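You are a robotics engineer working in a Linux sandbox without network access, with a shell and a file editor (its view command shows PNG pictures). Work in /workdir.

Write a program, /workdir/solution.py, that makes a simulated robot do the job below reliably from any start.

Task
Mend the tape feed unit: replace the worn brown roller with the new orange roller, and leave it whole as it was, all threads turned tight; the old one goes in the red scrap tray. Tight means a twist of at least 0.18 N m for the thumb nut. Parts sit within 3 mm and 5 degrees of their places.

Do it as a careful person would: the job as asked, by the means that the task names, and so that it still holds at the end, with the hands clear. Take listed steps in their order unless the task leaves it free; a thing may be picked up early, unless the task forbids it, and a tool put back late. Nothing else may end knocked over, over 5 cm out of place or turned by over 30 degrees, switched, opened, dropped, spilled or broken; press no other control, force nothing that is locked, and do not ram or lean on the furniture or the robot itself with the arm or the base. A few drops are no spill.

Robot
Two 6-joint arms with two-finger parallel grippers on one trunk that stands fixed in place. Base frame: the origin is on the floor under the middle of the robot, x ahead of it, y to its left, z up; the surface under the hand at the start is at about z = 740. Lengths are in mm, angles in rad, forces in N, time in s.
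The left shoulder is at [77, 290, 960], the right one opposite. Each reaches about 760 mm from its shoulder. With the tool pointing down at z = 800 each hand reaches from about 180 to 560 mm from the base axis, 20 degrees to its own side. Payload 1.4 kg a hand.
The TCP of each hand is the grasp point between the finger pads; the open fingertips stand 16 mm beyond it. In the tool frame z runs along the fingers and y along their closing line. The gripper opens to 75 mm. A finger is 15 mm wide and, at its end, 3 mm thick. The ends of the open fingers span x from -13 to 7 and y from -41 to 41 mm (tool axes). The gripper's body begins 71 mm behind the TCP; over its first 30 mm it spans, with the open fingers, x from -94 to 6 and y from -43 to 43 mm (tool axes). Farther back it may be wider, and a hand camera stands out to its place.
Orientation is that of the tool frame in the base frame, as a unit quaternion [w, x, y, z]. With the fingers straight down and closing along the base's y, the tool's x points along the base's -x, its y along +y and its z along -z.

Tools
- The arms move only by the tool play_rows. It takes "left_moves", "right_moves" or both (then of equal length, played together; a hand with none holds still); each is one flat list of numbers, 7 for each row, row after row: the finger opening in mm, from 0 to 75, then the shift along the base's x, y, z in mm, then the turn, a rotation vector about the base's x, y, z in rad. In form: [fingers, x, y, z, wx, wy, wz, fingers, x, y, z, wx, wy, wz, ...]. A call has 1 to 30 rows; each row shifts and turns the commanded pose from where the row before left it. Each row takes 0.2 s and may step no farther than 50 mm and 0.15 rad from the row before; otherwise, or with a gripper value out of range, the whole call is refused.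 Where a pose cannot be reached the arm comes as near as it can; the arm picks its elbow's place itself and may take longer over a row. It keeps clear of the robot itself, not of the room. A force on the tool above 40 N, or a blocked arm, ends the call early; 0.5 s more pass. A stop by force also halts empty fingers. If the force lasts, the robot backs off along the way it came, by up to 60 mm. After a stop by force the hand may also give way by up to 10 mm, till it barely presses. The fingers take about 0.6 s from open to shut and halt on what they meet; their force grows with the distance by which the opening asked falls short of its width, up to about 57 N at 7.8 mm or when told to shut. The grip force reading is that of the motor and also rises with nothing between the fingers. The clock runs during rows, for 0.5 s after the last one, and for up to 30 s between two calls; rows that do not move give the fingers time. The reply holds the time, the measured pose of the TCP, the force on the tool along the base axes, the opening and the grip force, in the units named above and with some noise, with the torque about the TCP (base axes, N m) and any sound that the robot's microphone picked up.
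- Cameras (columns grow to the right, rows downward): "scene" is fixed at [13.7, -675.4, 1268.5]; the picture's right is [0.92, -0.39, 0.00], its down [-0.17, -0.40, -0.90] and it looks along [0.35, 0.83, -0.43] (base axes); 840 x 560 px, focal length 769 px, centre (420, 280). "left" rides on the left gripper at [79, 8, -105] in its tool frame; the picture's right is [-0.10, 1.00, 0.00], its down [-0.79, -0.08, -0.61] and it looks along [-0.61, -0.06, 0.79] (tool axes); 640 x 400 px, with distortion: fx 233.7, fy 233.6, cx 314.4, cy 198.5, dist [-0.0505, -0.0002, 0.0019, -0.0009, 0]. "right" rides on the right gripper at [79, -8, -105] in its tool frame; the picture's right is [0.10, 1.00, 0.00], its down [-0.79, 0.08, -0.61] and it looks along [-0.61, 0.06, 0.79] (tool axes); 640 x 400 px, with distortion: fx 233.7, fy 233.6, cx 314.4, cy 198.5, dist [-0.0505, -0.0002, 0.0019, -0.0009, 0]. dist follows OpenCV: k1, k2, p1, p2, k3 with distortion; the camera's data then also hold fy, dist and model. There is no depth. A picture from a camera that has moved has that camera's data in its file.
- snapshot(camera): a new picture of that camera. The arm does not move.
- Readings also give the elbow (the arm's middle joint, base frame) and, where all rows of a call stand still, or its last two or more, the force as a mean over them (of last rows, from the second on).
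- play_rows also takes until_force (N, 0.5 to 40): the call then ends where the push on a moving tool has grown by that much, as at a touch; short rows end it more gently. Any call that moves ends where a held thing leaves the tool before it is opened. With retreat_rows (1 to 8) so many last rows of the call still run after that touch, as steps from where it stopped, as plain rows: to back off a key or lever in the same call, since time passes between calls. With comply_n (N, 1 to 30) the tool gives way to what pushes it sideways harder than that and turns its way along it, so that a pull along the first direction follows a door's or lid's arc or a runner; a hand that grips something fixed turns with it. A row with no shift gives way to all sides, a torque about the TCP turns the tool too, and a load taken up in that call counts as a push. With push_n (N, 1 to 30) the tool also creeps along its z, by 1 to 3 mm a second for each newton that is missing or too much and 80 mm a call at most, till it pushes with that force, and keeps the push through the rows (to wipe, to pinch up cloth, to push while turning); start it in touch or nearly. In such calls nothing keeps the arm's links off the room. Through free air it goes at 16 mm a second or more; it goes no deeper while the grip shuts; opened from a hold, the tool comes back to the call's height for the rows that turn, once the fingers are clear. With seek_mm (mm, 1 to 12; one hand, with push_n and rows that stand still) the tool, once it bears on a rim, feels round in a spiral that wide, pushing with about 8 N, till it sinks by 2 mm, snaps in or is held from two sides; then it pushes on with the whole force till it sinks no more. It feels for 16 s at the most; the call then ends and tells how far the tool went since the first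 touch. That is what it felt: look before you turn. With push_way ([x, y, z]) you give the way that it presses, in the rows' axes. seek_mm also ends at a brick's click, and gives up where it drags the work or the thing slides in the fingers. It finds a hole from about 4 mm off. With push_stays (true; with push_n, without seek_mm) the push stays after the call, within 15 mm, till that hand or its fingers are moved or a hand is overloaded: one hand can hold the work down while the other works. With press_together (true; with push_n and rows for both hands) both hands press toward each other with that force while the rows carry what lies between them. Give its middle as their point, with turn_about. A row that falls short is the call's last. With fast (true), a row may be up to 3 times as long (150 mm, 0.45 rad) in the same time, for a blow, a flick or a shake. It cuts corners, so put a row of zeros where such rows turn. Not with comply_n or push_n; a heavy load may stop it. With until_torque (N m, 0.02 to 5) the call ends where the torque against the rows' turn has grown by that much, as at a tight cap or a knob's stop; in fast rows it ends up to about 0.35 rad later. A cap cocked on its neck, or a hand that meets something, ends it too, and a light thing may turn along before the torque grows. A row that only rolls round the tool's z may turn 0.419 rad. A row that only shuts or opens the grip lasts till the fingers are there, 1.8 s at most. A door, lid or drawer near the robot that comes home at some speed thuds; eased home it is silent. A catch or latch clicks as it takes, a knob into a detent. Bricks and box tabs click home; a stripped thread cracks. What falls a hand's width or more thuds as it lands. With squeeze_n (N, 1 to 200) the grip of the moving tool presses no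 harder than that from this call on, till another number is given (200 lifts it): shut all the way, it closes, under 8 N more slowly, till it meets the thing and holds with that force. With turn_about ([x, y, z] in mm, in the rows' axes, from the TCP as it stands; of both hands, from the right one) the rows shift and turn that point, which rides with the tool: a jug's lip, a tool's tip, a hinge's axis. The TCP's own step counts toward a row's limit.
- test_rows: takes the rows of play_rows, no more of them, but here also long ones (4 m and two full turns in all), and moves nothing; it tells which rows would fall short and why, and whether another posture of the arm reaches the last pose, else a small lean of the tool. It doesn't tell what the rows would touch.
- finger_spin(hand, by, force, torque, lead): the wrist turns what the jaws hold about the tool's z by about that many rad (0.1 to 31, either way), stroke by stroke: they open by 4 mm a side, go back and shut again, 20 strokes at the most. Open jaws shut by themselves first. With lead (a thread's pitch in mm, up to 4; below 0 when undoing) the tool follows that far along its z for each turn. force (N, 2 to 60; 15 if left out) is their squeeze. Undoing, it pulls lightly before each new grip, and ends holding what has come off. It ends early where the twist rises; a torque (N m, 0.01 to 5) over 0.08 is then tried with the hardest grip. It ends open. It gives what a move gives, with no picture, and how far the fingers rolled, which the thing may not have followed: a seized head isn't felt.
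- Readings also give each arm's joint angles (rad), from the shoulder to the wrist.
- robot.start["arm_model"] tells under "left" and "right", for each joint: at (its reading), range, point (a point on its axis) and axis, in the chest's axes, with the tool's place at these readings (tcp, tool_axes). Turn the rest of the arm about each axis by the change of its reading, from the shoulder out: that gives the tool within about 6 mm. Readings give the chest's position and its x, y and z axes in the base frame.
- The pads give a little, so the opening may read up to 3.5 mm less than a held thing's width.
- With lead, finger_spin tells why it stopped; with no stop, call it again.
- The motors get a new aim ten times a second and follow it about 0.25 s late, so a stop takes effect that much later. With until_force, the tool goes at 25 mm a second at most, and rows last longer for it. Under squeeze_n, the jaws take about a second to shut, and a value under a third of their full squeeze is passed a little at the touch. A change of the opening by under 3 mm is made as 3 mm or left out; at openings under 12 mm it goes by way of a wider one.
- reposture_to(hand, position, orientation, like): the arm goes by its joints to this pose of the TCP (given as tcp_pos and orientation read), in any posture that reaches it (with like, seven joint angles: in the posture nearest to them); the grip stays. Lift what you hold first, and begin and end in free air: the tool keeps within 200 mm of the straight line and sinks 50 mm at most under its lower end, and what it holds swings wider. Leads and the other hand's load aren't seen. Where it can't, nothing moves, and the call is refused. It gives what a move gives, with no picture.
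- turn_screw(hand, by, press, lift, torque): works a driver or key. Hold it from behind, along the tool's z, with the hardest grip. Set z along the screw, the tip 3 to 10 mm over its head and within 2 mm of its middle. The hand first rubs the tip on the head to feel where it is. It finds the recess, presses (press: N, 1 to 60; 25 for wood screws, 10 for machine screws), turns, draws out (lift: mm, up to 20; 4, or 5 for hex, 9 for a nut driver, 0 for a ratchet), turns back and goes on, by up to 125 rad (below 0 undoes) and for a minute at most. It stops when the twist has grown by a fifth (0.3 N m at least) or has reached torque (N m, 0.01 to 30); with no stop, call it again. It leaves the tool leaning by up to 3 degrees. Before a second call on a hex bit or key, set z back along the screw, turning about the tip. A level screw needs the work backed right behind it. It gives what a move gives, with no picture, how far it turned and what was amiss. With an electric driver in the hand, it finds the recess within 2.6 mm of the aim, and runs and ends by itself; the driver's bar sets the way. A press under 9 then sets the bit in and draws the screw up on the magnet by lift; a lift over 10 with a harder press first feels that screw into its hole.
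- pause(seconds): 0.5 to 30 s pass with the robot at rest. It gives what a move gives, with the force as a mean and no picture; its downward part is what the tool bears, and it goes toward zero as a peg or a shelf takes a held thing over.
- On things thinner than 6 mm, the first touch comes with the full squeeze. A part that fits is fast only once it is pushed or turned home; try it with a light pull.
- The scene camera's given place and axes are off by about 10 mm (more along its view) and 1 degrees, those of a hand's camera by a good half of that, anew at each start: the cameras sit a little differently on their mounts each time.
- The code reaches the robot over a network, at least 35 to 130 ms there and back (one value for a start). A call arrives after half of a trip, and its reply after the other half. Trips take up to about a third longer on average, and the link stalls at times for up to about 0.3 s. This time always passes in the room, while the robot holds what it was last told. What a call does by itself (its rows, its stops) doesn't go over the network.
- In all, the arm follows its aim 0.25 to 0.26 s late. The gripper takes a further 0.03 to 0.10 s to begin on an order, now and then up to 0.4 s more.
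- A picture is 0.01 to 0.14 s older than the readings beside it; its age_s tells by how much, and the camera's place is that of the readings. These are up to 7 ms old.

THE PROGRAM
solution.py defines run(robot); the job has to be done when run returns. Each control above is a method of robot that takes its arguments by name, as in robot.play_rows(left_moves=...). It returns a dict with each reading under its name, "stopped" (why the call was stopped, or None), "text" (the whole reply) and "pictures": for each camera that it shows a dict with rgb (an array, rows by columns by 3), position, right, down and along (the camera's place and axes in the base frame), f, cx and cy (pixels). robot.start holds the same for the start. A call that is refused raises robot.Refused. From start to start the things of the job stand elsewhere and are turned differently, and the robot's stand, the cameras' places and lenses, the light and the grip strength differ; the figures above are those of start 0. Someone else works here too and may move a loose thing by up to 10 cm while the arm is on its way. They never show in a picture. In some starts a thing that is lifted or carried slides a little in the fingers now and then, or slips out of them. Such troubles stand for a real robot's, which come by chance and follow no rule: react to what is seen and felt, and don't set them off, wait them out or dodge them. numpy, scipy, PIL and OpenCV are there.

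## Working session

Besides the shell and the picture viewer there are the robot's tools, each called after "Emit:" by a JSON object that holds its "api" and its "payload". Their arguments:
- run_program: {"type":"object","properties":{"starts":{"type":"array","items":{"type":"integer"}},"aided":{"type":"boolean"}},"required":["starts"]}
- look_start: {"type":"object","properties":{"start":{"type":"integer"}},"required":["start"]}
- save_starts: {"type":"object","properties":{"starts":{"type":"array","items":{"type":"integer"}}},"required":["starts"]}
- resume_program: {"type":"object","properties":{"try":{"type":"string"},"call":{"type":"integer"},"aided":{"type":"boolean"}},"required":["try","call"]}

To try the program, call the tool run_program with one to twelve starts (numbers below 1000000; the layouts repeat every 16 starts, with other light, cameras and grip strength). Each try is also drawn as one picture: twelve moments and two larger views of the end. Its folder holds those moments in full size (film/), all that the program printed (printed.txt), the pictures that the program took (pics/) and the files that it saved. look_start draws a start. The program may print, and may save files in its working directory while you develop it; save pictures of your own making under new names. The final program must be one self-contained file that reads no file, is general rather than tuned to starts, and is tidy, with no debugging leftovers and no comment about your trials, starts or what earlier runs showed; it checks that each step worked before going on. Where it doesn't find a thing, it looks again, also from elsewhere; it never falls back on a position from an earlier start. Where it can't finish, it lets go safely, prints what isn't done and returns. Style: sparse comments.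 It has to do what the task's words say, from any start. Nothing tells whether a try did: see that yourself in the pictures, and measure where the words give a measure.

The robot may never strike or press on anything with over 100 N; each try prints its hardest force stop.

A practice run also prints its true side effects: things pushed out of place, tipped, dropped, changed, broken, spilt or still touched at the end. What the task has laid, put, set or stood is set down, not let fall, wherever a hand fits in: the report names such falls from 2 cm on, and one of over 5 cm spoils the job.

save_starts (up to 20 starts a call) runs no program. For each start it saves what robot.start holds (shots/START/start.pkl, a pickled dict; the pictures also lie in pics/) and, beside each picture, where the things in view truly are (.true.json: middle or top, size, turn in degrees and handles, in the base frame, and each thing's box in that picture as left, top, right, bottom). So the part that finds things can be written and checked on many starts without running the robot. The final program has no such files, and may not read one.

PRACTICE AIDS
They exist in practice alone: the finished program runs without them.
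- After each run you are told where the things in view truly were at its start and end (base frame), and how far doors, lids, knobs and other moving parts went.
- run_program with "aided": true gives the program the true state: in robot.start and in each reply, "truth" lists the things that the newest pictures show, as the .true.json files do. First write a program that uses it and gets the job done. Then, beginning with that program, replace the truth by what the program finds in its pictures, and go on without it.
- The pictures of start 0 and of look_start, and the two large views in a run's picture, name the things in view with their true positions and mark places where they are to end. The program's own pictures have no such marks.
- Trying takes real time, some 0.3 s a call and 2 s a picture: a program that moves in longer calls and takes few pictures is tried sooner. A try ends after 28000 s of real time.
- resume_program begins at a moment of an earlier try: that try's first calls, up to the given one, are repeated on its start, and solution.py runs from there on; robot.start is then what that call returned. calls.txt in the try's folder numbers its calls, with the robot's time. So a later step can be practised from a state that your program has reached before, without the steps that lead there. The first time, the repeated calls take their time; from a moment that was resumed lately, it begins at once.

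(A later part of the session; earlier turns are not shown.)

```bash
cd /workdir && wc dev/main.py && cat dev/main.py | sed -n 1,520p
```

```text
 1173  6492 53836 dev/main.py
"""Mends the tape feed unit: nuts off, bridge off, rollers swapped, bridge on, nuts tight.

Lengths are in mm, angles in rad. Poses are 4 x 4 matrices. Things are found by fitting their outlines
to the hand cameras' pictures; the unit also serves as the landmark that corrects the arms' readings.
"""
import cv2
import numpy as np
from scipy.ndimage import distance_transform_edt, gaussian_filter1d
from scipy.spatial.transform import Rotation

UP = np.array([0.0, 0.0, 1.0])
TABLE = 740.0
PLATE = TABLE + 40
TRAVEL = PLATE + 85
STUD, STUD_TOP, AXLE, AXLE_TOP = 62.0, 47.0, 16.5, 37.0
BRIDGE_SEAT, NUT_SEAT, THREAD_START, PITCH = 30.0, 38.0, 44.0, 1.0

LEAN = np.radians(-15)
PAD = np.array([-1.0, 0.0, 11.0])
WRIST = np.array([-44.0, 0.0, -130.0])
FINGER = np.array([(6.1, 21.95, -45.8), (6.1, 14.2, -27.4), (5.9, 7.45, -10.5), (5.75, 2.65, 16.8),
                   (5.05, 0.15, 16.9), (-5.25, 0.05, 16.5), (-18.0, 0.05, 2.2), (-49.7, 2.15, -33.1)])
ARROW = [(-22.05, -2.35), (-22.05, 2.35), (-34.9, 2.35), (-34.9, 5.9), (-46.1, 0), (-34.9, -5.9), (-34.9, -2.35)]
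BLOOM = {'white': 0.55}
CELL = 2.5


class Setback(Exception):
    """A step did not work, but may when tried again."""


class Impasse(Exception):
    """The job cannot be finished."""


# Geometry

def turn(w):
    return Rotation.from_rotvec(w).as_matrix()


def rotvec(R):
    return Rotation.from_matrix(R).as_rotvec()


def pose(p=(0, 0, 0), R=np.eye(3)):
    T = np.eye(4)
    T[:3, :3], T[:3, 3] = R, p
    return T


def upright(p, yaw=0.0):
    return pose(p, turn(yaw * UP))


def inv(T):
    return pose(-T[:3, :3].T @ T[:3, 3], T[:3, :3].T)


def apply(T, X):
    return np.asarray(X) @ T[:3, :3].T + T[:3, 3]


def raised(T, dz):
    return pose(dz * UP) @ T


def yaw_of(T):
    return np.arctan2(-T[0, 1], T[1, 1])


def level(T):
    return upright(T[:3, 3], yaw_of(T))


def wrap(angle):
    return (angle + np.pi) % (2 * np.pi) - np.pi


def apart(A, B):
    return np.linalg.norm(A[:2, 3] - B[:2, 3])


def grid(*axes):
    return np.stack(np.meshgrid(*axes, indexing='ij'), -1).reshape(-1, len(axes))


def hand_pose(point, yaw, lean=LEAN):
    """The tool pointing down with its pads at the point."""
    R = turn(yaw * UP) @ np.diag([-1.0, 1, -1]) @ turn([0, lean, 0])
    return pose(point - R @ PAD, R)


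def aloft(T):
    """The tool's pose, raised so that it clears the unit."""
    return raised(T, max(TRAVEL - apply(T, PAD)[2], 0))


def on_unit(thing):
    return thing.pose[2, 3] > (TABLE + PLATE) / 2


def tool_pose(part, grasp, T, yaw):
    """Where the tool is when it holds the part at T, turned as near to the yaw as the part's symmetry allows."""
    spin = wrap(yaw - yaw_of(T @ inv(grasp)))
    return T @ upright((0, 0, 0), spin if part.round else np.pi * round(spin / np.pi)) @ inv(grasp)


def box_gap(X, box):
    T, low, high = box
    Y = apply(inv(T), X)
    d = np.maximum(low - Y, Y - high)
    return np.linalg.norm(np.maximum(d, 0), axis=-1) + np.minimum(d.max(-1), 0)


def behind(eye, X, low, high):
    d = X - eye + 1e-9
    a, b = (low - eye) / d, (high - eye) / d
    return np.minimum(a, b).max(1) < np.minimum(np.maximum(a, b).min(1), 0.999)


CELLS = np.stack(np.meshgrid(np.arange(110, 680, CELL), np.arange(-620, 620, CELL), indexing='ij'), -1)


def cell_value(field, X):
    i = np.round((X[..., :2] - CELLS[0, 0]) / CELL).astype(int)
    i = np.clip(i, 0, np.array(field.shape) - 1)
    return field[i[..., 0], i[..., 1]]


# Outlines: for an eye in the thing's frame, a list of (colour layer, points, directions)

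def line(a, b, n, margin=None):
    a, b = np.array(a, float), np.array(b, float)
    margin = 0.5 / n if margin is None else margin
    return a + np.linspace(margin, 1 - margin, n)[:, None] * (b - a), np.tile((b - a) / np.linalg.norm(b - a), (n, 1))


def join(pieces):
    return np.vstack([p[0] for p in pieces]), np.vstack([p[1] for p in pieces])


def circle(r, z, at=(0, 0), n=24, sense=1):
    a = np.arange(n) * 2 * np.pi / n
    u = np.c_[np.cos(a), np.sin(a)]
    return np.c_[at + r * u, np.full(n, z)], sense * np.c_[-u[:, 1], u[:, 0], 0 * a]


def drum(eye, r, z0, z1):
    X, D = circle(r, z1, n=60)
    X[((eye - X) * X)[:, :2].sum(1) > 0, 2] = z0
    return X, D


def block(eye, a, b, z0, z1, n=30, margin=0.05):
    c = [(a, -b), (a, b), (-a, b), (-a, -b)]
    z = np.where([eye[0] > a, eye[1] > b, eye[0] < -a, eye[1] < -b], z0, z1)
    return join([line((*c[i], z[i]), (*c[(i + 1) % 4], z[i]), n, margin) for i in range(4)])


def fingers_outline(opening):
    counts = [8, 8, 8, 2, 4, 10, 10]
    X, D = join([line(FINGER[i], FINGER[i + 1], n, 0.3 if n == 2 else None) for i, n in enumerate(counts)])
    X[:, 1] += opening / 2
    return lambda eye: [('dark', np.vstack([X, X * [1, -1, 1]]), np.vstack([D, D * [-1, 1, -1]]))]


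def unit_outline(eye):
    arrow = join([line((*ARROW[i], 0), (*ARROW[(i + 1) % 7], 0), n, 0.25 if n > 1 else 0.5)
                  for i, n in enumerate([1, 4, 1, 4, 4, 1, 4])])
    X, D = block(eye, 44, 84.65, -40, -40)
    keep = (abs(X[:, 1]) > 62) & (abs(X[:, 0]) > 14)
    feet = [(X[keep], D[keep])]
    for y in (-96.85, 96.85):
        X, D = block(eye - [0, y, 0], 12.05, 10, -40, -36.4, 6)
        X[:, 1] += y
        keep = (abs(X[:, 1]) > 87) & ~behind(eye, X, (-47, -84, -40), (47, 84, 0))
        feet.append((X[keep], D[keep]))
    X, D = join(feet)
    keep = ~behind(eye, X, (-52, -87, -7), (52, 87, 1))
    dark = join([circle(1.55, 2.3, at, 6) for at in grid([-35.95, 35.95], [-72.9, 72.9])] + [(X[keep], D[keep])])
    fittings = [((-15, -77, 29), (15, 77, 40)), ((-17, -33, 0), (17, 33, 30))]
    for y in (-STUD, STUD):
        fittings += [((-14, y - 14, 38), (14, y + 14, 60)), ((-8, y - 8, 0), (8, y + 8, 30))]
    outline = []
    for layer, (X, D) in [('white', block(eye, 50.1, 84.85, -6, 0)), ('red', arrow), ('dark', dark)]:
        shown = ~np.any([behind(eye, X, *box) for box in fittings], 0)
        if shown.any():
            outline.append((layer, X[shown], D[shown]))
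    return outline


def bridge_outline(eye):
    X, D = circle(12.6, 8, n=36)
    X[:, 1] += 61.7 * np.sign(X[:, 1].round(6))
    sides = [line((12.6, -STUD, 8), (12.6, STUD, 8), 25), line((-12.6, STUD, 8), (-12.6, -STUD, 8), 25)]
    holes = [circle(r, 8, (0, side * y), 12, -1) for r, y in ((3.65, STUD), (4.5, AXLE)) for side in (-1, 1)]
    return [('white', *join([(X, D)] + sides + holes))]


def roller_outline(eye):
    return [('warm', *join([drum(eye, 15.75, 1.5, 20.6), circle(8, 22, sense=-1)]))]


def nut_outline(eye):
    return [('yellow', *drum(eye, 12.55, 5.4, 15.8))]


def tray_outline(eye):
    return [('red', *block(eye, 55, 65, 35, 35, 15, 0.15))]


class Thing:
    """Its frame lies in the middle of its underside (of the plate's top, for the unit), with y along its length."""

    def __init__(self, name, outline, layer, size, tints=None, grip=None, squeeze=200):
        self.name, self.outline, self.layer, self.tints = name, outline, layer, tints
        self.width, self.length, self.height = size
        self.round = self.width == self.length
        self.grip, self.squeeze, self.opening = grip, squeeze, self.width + 15
        self.grasp = grip and inv(hand_pose(grip * UP, np.pi / 2))
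        self.pose, self.seat, self.entry = None, None, None
        self.mounted = self.lost = False

    def box(self):
        half = np.array([self.width, self.length, 0]) / 2
        return self.pose, -half, half + self.height * UP

    def corners(self):
        return grid([-self.width / 2, self.width / 2], [-self.length / 2, self.length / 2], [0, self.height])

    def has_tint(self, view, T):
        low, high = self.tints
        tint = view.tint(T, circle(0.38 * self.width, self.height if self.grip else 5)[0])
        return np.all((tint > low) & (tint < high))

    def stamp(self, yaw, margin):
        reach = np.ceil((np.hypot(self.width, self.length) / 2 + 15) / CELL)
        axis = np.arange(-reach, reach + 1) * CELL
        X = grid(axis, axis, [0]) @ turn(yaw * UP)
        if self.round:
            inside = np.linalg.norm(X, axis=1) < self.width / 2 + margin
        else:
            inside = (abs(X[:, 0]) < self.width / 2 + margin) & (abs(X[:, 1]) < self.length / 2 + margin)
        return inside.reshape(len(axis), -1).astype(np.float32)


# Vision

class Fit:
    def __init__(self, pose, match=0.0, seen=0.0):
        self.pose, self.match, self.seen = pose, match, seen


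class View:
    """One picture. Poses are in the camera's frame, except where place (the camera's own pose) is used."""

    def __init__(self, picture):
        self.picture, self.place = picture, None
        self.sighted = self.load_seen = False
        self.rgb = picture['rgb'].astype(np.float32)
        r, g, b = np.moveaxis(self.rgb, 2, 0)
        self.layers = dict(white=0.7 * r + 0.3 * b, red=r - g, warm=r - b, yellow=(r + g) / 2 - b,
                           dark=-(r + 2 * g + b) / 4)
        self.hidden = np.zeros(r.shape, np.uint8)

    def project(self, X):
        p = self.picture
        x, y = np.moveaxis(np.clip(X[..., :2] / np.maximum(X[..., 2:], 1e-3), -4, 4), -1, 0)
        k1, k2, p1, p2, k3 = p.get('dist', np.zeros(5))
        r2 = np.minimum(x * x + y * y, 4.2)
        k = 1 + r2 * (k1 + r2 * (k2 + r2 * k3))
        return np.stack([p['f'] * (x * k + 2 * p1 * x * y + p2 * (r2 + 2 * x * x)) + p['cx'],
                         p.get('fy', p['f']) * (y * k + p1 * (r2 + 2 * y * y) + 2 * p2 * x * y) + p['cy']], -1)

    def cover(self, mask, X, hull=True):
        u = np.round(self.project(X)).astype(np.int32)
        u = cv2.convexHull(u) if hull else u
        cv2.fillPoly(mask, [u], 1)
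        cv2.polylines(mask, [u], True, 1, 5)
        return mask

    def hide_hand(self, tool, opening):
        finger = np.vstack([(7, 31, -72), (7, 31, -57), (6.5, 27, -53), FINGER, (-85, 0, -60), (-40, 0, -72)])
        for side in (1, -1):
            self.cover(self.hidden, apply(tool, (finger + [0, opening / 2, 0]) * [1, side, 1]), hull=False)
        half = max(opening / 2 + 31, 47)
        self.cover(self.hidden, apply(tool, grid([7], [-half, half], [-57, -110])))

    @staticmethod
    def pixel(image, u):
        i = np.clip(np.round(u).astype(int), 0, [image.shape[1] - 1, image.shape[0] - 1])
        return image[i[..., 1], i[..., 0]]

    def shown(self, u, mask):
        return (u > 4).all(-1) & (u < np.array(mask.shape[::-1]) - 5).all(-1) & (self.pixel(mask, u) == 0)

    def normals(self, T, X, D):
        u = self.project(apply(T, X))
        t = self.project(apply(T, X + 0.2 * D)) - u
        t /= np.linalg.norm(t, axis=1)[:, None] + 1e-9
        return u, np.c_[-t[:, 1], t[:, 0]]

    def edges(self, layer, u, n, reach):
        """The steepest fall of the layer along each normal."""
        d = np.arange(-reach - 2, reach + 2.01, 0.25)
        P, t = u[:, None] + d[:, None] * n[:, None], np.c_[n[:, 1], -n[:, 0]][:, None]
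        profile = sum(cv2.remap(self.layers[layer], (P + k * t).astype(np.float32), None, cv2.INTER_LINEAR,
                                borderMode=cv2.BORDER_REPLICATE) for k in (-1, 0, 1)) / 3
        fall, d = -4 * gaussian_filter1d(profile, 2.5, axis=1, order=1)[:, 7:-7], d[7:-7]
        peak = (fall[:, 1:-1] >= fall[:, :-2]) & (fall[:, 1:-1] > fall[:, 2:])
        merit = np.where(peak, (fall * np.exp(-0.5 * (d / reach) ** 2))[:, 1:-1], -1)
        i = merit.argmax(1) + 1
        a, b, c = (fall[np.arange(len(u)), i + k] for k in (-1, 0, 1))
        offset = d[i] + 0.125 * np.clip((a - c) / np.minimum(a - 2 * b + c, -1e-6), -1, 1) + BLOOM.get(layer, 0)
        return u + offset[:, None] * n, (merit.max(1) > 0) & (b > 5)

    def best_shift(self, outline, T, shifts, mask):
        score = np.zeros(len(shifts))
        for layer, X, D in outline(inv(T)[:3, 3]):
            slope = np.stack(np.gradient(cv2.GaussianBlur(self.layers[layer], (0, 0), 2))[::-1], -1)
            u = self.project(apply(T, X) + shifts[:, None])
            fall = -(self.pixel(slope, u) * self.normals(T, X, D)[1]).sum(-1)
            score += (np.clip(fall, -4, 8) * self.shown(u, mask)).sum(1)
        return shifts[score.argmax()]

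    def fit(self, outline, A, B, spread, shifts=None, reaches=(5, 3, 2, 2), mask=None, swell=0.2):
        """Fits A @ step @ B to the picture. Spread is the expected size of the step; shifts are tried first."""
        mask = self.hidden if mask is None else mask
        spread, x = np.r_[spread, swell], np.zeros(7)
        if shifts is not None:
            x[:3] = self.best_shift(outline, A @ B, shifts @ A[:3, :3].T, mask) @ A[:3, :3] / spread[:3]

        def place(x):
            return A @ pose(x[:3] * spread[:3], turn(x[3:6] * spread[3:6])) @ B

        def miss(x):
            return ((self.project(apply(place(x), X)) - edge) * normal).sum(1) + swells * x[6] * swell

        for reach in reaches:
            T, found, shown = place(x), [], []
            for k, (layer, X, D) in enumerate(outline(inv(T)[:3, 3])):
                u, normal = self.normals(T, X, D)
                edge, ok = self.edges(layer, u, normal, reach)
                shown.append(self.shown(u, mask))
                ok &= shown[-1]
                found.append((X[ok], edge[ok], normal[ok], np.full(ok.sum(), k == 0)))
            X, edge, normal, swells = (np.concatenate(column) for column in zip(*found))
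            if len(X) < 12:
                return Fit(T)
            for _ in range(4):
                r = miss(x)
                J = np.array([(miss(x + 1e-3 * d) - r) * 1e3 for d in np.eye(7)]).T
                w = min(6, 16 / reach) / (1 + (5 * r / reach) ** 2)
                x = x - np.linalg.solve(J.T @ (w[:, None] * J) + np.eye(7), J.T @ (w * r) + x)
        shown = np.concatenate(shown)
        return Fit(place(x), (abs(miss(x)) < 0.8).sum() / shown.sum(), shown.mean())

    def from_above(self, z, mask):
        """The picture laid onto the cells at height z: pixels, and which of them show."""
        u = self.project(apply(inv(self.place), np.dstack([CELLS, np.full(CELLS.shape[:2], z)])))
        return u, self.shown(u, mask)

    def green(self, u):
        r, g, b = np.moveaxis(self.pixel(cv2.GaussianBlur(self.rgb, (0, 0), 1.5), u), -1, 0)
        return (g - r > 0.12 * g + 3) & (g > b)

    def tint(self, T, X):
        """Redness and yellowness at those of the points that show."""
        u = self.project(apply(T, X))
        u = u[self.shown(u, self.hidden)]
        if len(u) < len(X) / 3:
            return np.full(2, np.nan)
        r, g, b = np.median(self.pixel(self.rgb, u), 0)
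        return np.array([r - g, g - b]) / np.clip(r, 30, 190)

    def blobs(self, thing, z, mask, on_green, count=6):
        """Poses at height z where a patch of the thing's size stands out in the thing's colour."""
        u, shown = self.from_above(z, mask)
        shown = shown.astype(np.float32)
        image, green = self.pixel(self.layers[thing.layer], u) * shown, self.green(u) * shown
        yaws = [0.0] if thing.round else np.radians(np.arange(-90, 90, 7.5))
        scores = []
        for yaw in yaws:
            core, rim = thing.stamp(yaw, 0), thing.stamp(yaw, 14) - thing.stamp(yaw, 3)
            in_core, core_shown = (cv2.filter2D(a, -1, core / core.sum()) for a in (image, shown))
            in_rim, rim_green, rim_shown = (cv2.filter2D(a, -1, rim / rim.sum()) for a in (image, green, shown))
            fair = (core_shown > 0.45) & (rim_shown > 0.3) & (rim_green >= on_green * rim_shown)
            scores.append(fair * (in_core / (core_shown + 0.05) - in_rim / (rim_shown + 0.05)))
        score, best = np.max(scores, 0), np.argmax(scores, 0)
        for _ in range(count):
            i = np.unravel_index(score.argmax(), score.shape)
            if score[i] < 15:
                return
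            yield upright((*CELLS[i], z), yaws[best[i]])
            score[np.linalg.norm(CELLS - CELLS[i], axis=2) < 0.8 * thing.width] = 0


# The robot

class Arm:
    """Kinematics, to tell beforehand which poses can be reached."""

    def __init__(self, start, name):
        model, chest = start['arm_model'][name], np.array(start['chest position'])
        live = np.ptp(model['range'], axis=1) > 0
        self.at, self.range, self.axis = (np.array(model[key])[live] for key in ('at', 'range', 'axis'))
        self.point = np.array(model['point'])[live] + chest
        self.tool = pose(model['tcp'] + chest, Rotation.from_matrix(np.transpose(model['tool_axes'])).as_matrix())

    def forward(self, q):
        R, t, axes, points = np.tile(np.eye(3), (len(q), 1, 1)), np.zeros((len(q), 3)), [], []
        for i, (axis, point) in enumerate(zip(self.axis, self.point)):
            axes.append(R @ axis)
            points.append(R @ point + t)
            R = R @ turn(np.outer(q[:, i] - self.at[i], axis))
            t = points[-1] - R @ point
        return R @ self.tool[:3, 3] + t, R @ self.tool[:3, :3], np.stack(axes, 1), np.stack(points, 1)

    def margin(self, T):
        """How far the joints stay from their limits at each pose; below 0 it is out of reach."""
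        d, d0 = T[:, :2, 3] - self.point[0, :2], self.point[3, :2] - self.point[0, :2]
        q = np.tile([0, 0.5, 1.8, 0.9, 1.57, 0], (len(T), 1))
        q[:, 0] = self.at[0] + self.axis[0, 2] * (np.arctan2(d[:, 1], d[:, 0]) - np.arctan2(d0[1], d0[0]))
        _, R, axes, _ = self.forward(q)
        q[:, 5] = (rotvec(T[:, :3, :3] @ R.swapaxes(1, 2)) * axes[:, 5]).sum(1)
        for _ in range(9):
            p, R, axes, points = self.forward(q)
            error = np.c_[(T[:, :3, 3] - p) / 300, rotvec(T[:, :3, :3] @ R.swapaxes(1, 2))]
            J = np.concatenate([np.cross(axes, p[:, None] - points) / 300, axes], 2)
            step = np.linalg.solve(J @ J.swapaxes(1, 2) + 1e-4 * np.eye(6), J @ error[..., None])
            q = q + np.clip(step[..., 0], -0.5, 0.5)
        margin = np.minimum(q - self.range[:, 0], self.range[:, 1] - q).min(1)
        return np.where(np.linalg.norm(error, axis=1) < 2e-3, margin, -1)


def camera_pose(picture):
    axes = np.array([picture['right'], picture['down'], picture['along']]).T
    return pose(picture['position'], Rotation.from_matrix(axes).as_matrix())


def hand_points(opening):
    """Points on the fingers, the body and the camera, in the tool's frame."""
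    edge = np.vstack([line(a, b, 5, 0)[0] for a, b in zip(FINGER[:-1], FINGER[1:])])
    outer = np.c_[edge[:, 0], np.interp(edge[:, 2], FINGER[:4, 2], FINGER[:4, 1]), edge[:, 2]]
    finger = np.vstack([edge, outer, grid([6, -25, -55], [31], [-55, -72])]) + [0, opening / 2, 0]
    body = grid([-94, -75, -55], [-43, -20, 0, 20, 43], [-50, -100])
    camera = grid([40, 70, 100], [-28, 0, 28], [-85, -120])
    return np.vstack([finger, finger * [1, -1, 1], body, camera])


class Hand:
    """All poses given and taken are true ones; shift and tilt lead from the arm's readings to those."""

    def __init__(self, robot, name):
        self.robot, self.name, self.side = robot, name, 1 if name == 'left' else -1
        self.arm = Arm(robot.start, name)
        self.shift, self.tilt = np.zeros(3), np.eye(3)
        self.note(robot.start)
        self.aim, self.opening = self.reading, float(np.clip(self.width, 0, 75))
        self.mount = inv(camera_pose(robot.start['pictures'][name])) @ self.reading
        self.tool = None
        self.part, self.grasp, self.holding = None, None, False
        self.rest_pose = hand_pose(np.array([300, 380 * self.side, 970]), 0, 0)

    def note(self, reply):
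        w, x, y, z = reply[self.name + '_orientation']
        self.reading = pose(reply[self.name + '_tcp_pos'], Rotation.from_quat([x, y, z, w]).as_matrix())
        self.width = reply[self.name + '_grip_width']
        self.torque = reply[self.name + '_wrist_torque'][2]

    def to_true(self, T):
        R = self.tilt @ T[:3, :3]
        return pose(apply(T, WRIST) + self.shift - R @ WRIST, R)

    def to_reading(self, T):
        R = self.tilt.T @ T[:3, :3]
        return pose(apply(T, WRIST) - self.shift - R @ WRIST, R)

    def pose(self):
        return self.to_true(self.reading)

    def correct(self, T):
        self.shift, self.tilt = apply(T, WRIST) - apply(self.reading, WRIST), T[:3, :3] @ self.reading[:3, :3].T

    def margin(self, poses):
        return self.arm.margin(np.array([self.to_reading(T) for T in poses]))

    def unwound(self, yaw):
        middle = -self.side * np.pi / 4
        return middle + wrap(yaw - middle)

    def calibrate(self, view):
        """Finds the tool in the camera's frame from the outline of the open fingers."""
        across = np.arange(-14, 14.1, 1.5)
        fit = view.fit(fingers_outline(self.width), np.eye(4), self.mount, [4, 4, 9, 0.007, 0.007, 0.007],
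                       grid(across, across, np.arange(-24, 31, 3)), swell=0.3)
        if fit.match > 0.85:
            self.tool = fit.pose
        return self.tool is not None

    def picture(self):
        picture = self.robot.snapshot(camera=self.name)['pictures'][self.name]
        self.reading = camera_pose(picture) @ self.mount
        return picture

    def play(self, steps, **options):
        """Plays (opening, pose) rows, where a pose of None stands still. Tells whether the call was stopped."""
        for first in range(0, len(steps), 30):
            rows, aim = [], self.aim
            for opening, T in steps[first:first + 30]:
                T = aim if T is None else self.to_reading(T)
                rows += [opening, *(T[:3, 3] - aim[:3, 3]), *rotvec(T[:3, :3] @ aim[:3, :3].T)]
                aim = T
            reply = self.robot.play_rows(**{self.name + '_moves': [round(float(v), 5) for v in rows]}, **options)
            self.note(reply)
            fell_short = any('out of reach' in key for key in reply)
            self.aim, self.opening = self.reading if reply['stopped'] or fell_short else aim, opening
            if self.holding and (self.width < self.part.width - 7 or 'left the tool' in (reply['stopped'] or '')):
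                self.holding, self.part.pose, self.part.lost = False, self.load_pose(), True
```

```bash
cd /workdir && cat dev/harness.py; ls runs | tail -20
```

```text
"""Dev only: records every reply, can replay an earlier try, prints details."""
import sys, pickle, os, time, traceback, json
sys.path.insert(0,'/workdir/dev')
import numpy as np
np.set_printoptions(precision=1,suppress=True,linewidth=220,legacy='1.25')
class End(BaseException): pass
class Rec:
    def __init__(s, robot, replay=None, upto=None):
        s.robot=robot; s.log=[]; s.old=[]; s.truth={}; s.n=0; s.Refused=getattr(robot,'Refused',type('R',(Exception,),{}))
        if replay:
            L=load(replay); s.start=L[0][2]; s.old=L[1:]
            if robot is not None: upto=min(range(1,len(L)),key=lambda i:abs(L[i][2].get('time',-9)-robot.start['time'])) if upto is None else upto
            if upto: s.old=s.old[:upto]
        else: s.start=robot.start
        s.f=open('log.pkl','wb') if robot is not None else None
        s.keep('start',{},s.start)
    def keep(s,name,kw,r):
        if s.f: pickle.dump((name,kw,r),s.f); s.f.flush()
        s.last=r
    def __getattr__(s,name):
        def call(**kw):
            s.n+=1
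            if s.old:
                n,k,r=s.old.pop(0)
                if n!=name or set(k)!=set(kw): print('REPLAY MISMATCH',s.n,n,name,list(k),list(kw)); raise End()
            elif s.robot is None: raise End()
            else: r=getattr(s.robot,name)(**kw)
            s.keep(name,kw,r); return r
        return call
def load(run):
    L=[]; f=open(f'/workdir/runs/{run}/log.pkl','rb')
    while True:
        try: L.append(pickle.load(f))
        except Exception: return L
def instrument(m,rec):
    deg=np.degrees
    def caller():
        f=sys._getframe(2); n=[]
        while f and len(n)<3:
            if f.f_code.co_filename.endswith('main.py') and f.f_code.co_name not in('<lambda>','attempt','run'): n.append(f.f_code.co_name)
            f=f.f_back
        return '<'.join(n)
    note=m.Hand.note
    def n2(s,r):
        note(s,r); h=s.name
        if hasattr(s,'aim'):
            T=s.pose(); x=[k for k in r if 'out of reach' in k]
            print(f"#{rec.n} {r['time']:.1f} {h[0]} {caller()[5:]} pad {m.apply(T,m.PAD)} yaw {deg(m.yaw_of(T)):.0f} F {np.array(r[h+'_wrist_force'])} tq {r[h+'_wrist_torque'][2]} g {s.width}",(r['stopped'] or '')[:110],r[x[0]] if x else '',*[f'{k}: {r[k]}' for k in r if 'sound' in k or 'heard' in k or 'micro' in k])
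    m.Hand.note=n2
    fit=m.View.fit
    def f2(s,outline,*a,**k):
        f=fit(s,outline,*a,**k); s.__dict__.setdefault('fits',[]).append((outline,f)); FITS.append(f'{outline.__name__[:4]} {f.match:.2f}/{f.seen:.2f}'); return f
    m.View.fit=f2; FITS=[]
    def flush():
        t=' '.join(FITS[-8:]); FITS.clear(); return t
    NAMES={'orange roller':'orange roller','worn roller':'worn brown roller','bridge':'bearing bridge','thumb nut':'thumb nut','scrap tray':'red scrap tray'}
    st=rec.start.get('truth'); U0=None
    if st:
        c=[t['centre'] for t in st if t['name']=='red scrap tray inside' and 0] 
        n=[t['centre'] for t in st if t['name']=='bearing bridge']
        if n: U0=np.array(n[0])-[0,-.5,34]
    def vs(job,part,T):
        tr=[t for t in rec.last.get('truth') or [] if t['name']==NAMES[part.name]]
        if not tr or U0 is None: return ''
        p=m.apply(m.inv(job.unit.pose)@T,[0,0,part.height/2]); t=min(tr,key=lambda t:np.linalg.norm(t['centre']-U0-p))
        return f"err {p-(t['centre']-U0)} tilt {t['tilt']}"
    look=m.Job.look
    def l2(s,h):
        FITS.clear(); v=look(s,h); rec.view=v; rec.job=s
        if v is None: print("look None",flush()); return v
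        t=f"#{rec.n} look {caller()} {flush()} sighted {v.sighted} shift {h.shift} {deg(m.rotvec(h.tilt))}"
        if h.holding:
            D=m.inv(h.part.grasp)@h.grasp; L=m.inv(s.unit.pose)@h.load_pose()
            t+=f" grasp {h.grasp[:3,3]-h.part.grasp[:3,3]} {deg(m.rotvec(h.grasp[:3,:3]@h.part.grasp[:3,:3].T))} load {L[:3,3]} {deg(m.yaw_of(L)):.1f} {vs(s,h.part,h.load_pose())}"
        print(t)
        if HOOK: HOOK[0](rec,s,h,v)
        return v
    m.Job.look=l2
    spot=m.Job.spot
    def s2(s,v,th,*a,**k):
        r=spot(s,v,th,*a,**k); print('     spot',th.name,r,flush(),(m.inv(s.unit.pose)@th.pose)[:3,3] if r else '',vs(s,th,th.pose) if r else ''); return r
    m.Job.spot=s2
    lp=m.Job.lift_on_pin
    def p2(s,v,part):
        r=lp(s,v,part); print('     lift',r and round(r,2),flush(),vs(s,part,m.raised(part.seat,r)) if r is not None else ''); return r
    m.Job.lift_on_pin=p2
HOOK=[]
def go(robot,replay=None,upto=None,patch=None):
    import importlib, main as m
    m=importlib.reload(m)
    rec=Rec(robot,replay,upto); instrument(m,rec)
    if patch: patch(m,rec)
    t=time.time()
    try: m.run(rec)
    except End: print('END')
    except Exception: traceback.print_exc(file=sys.stdout)
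    print('wall',time.time()-t)
    return rec
if __name__=='__main__': go(None,sys.argv[1])
002_start0
003_start0
005_start0
006_start0
007_start0
008_start0
009_start0
010_start0
011_start0
012_start0
013_start0
014_start0
015_start0
016_start0
017_start1
018_start1
018_start12
```

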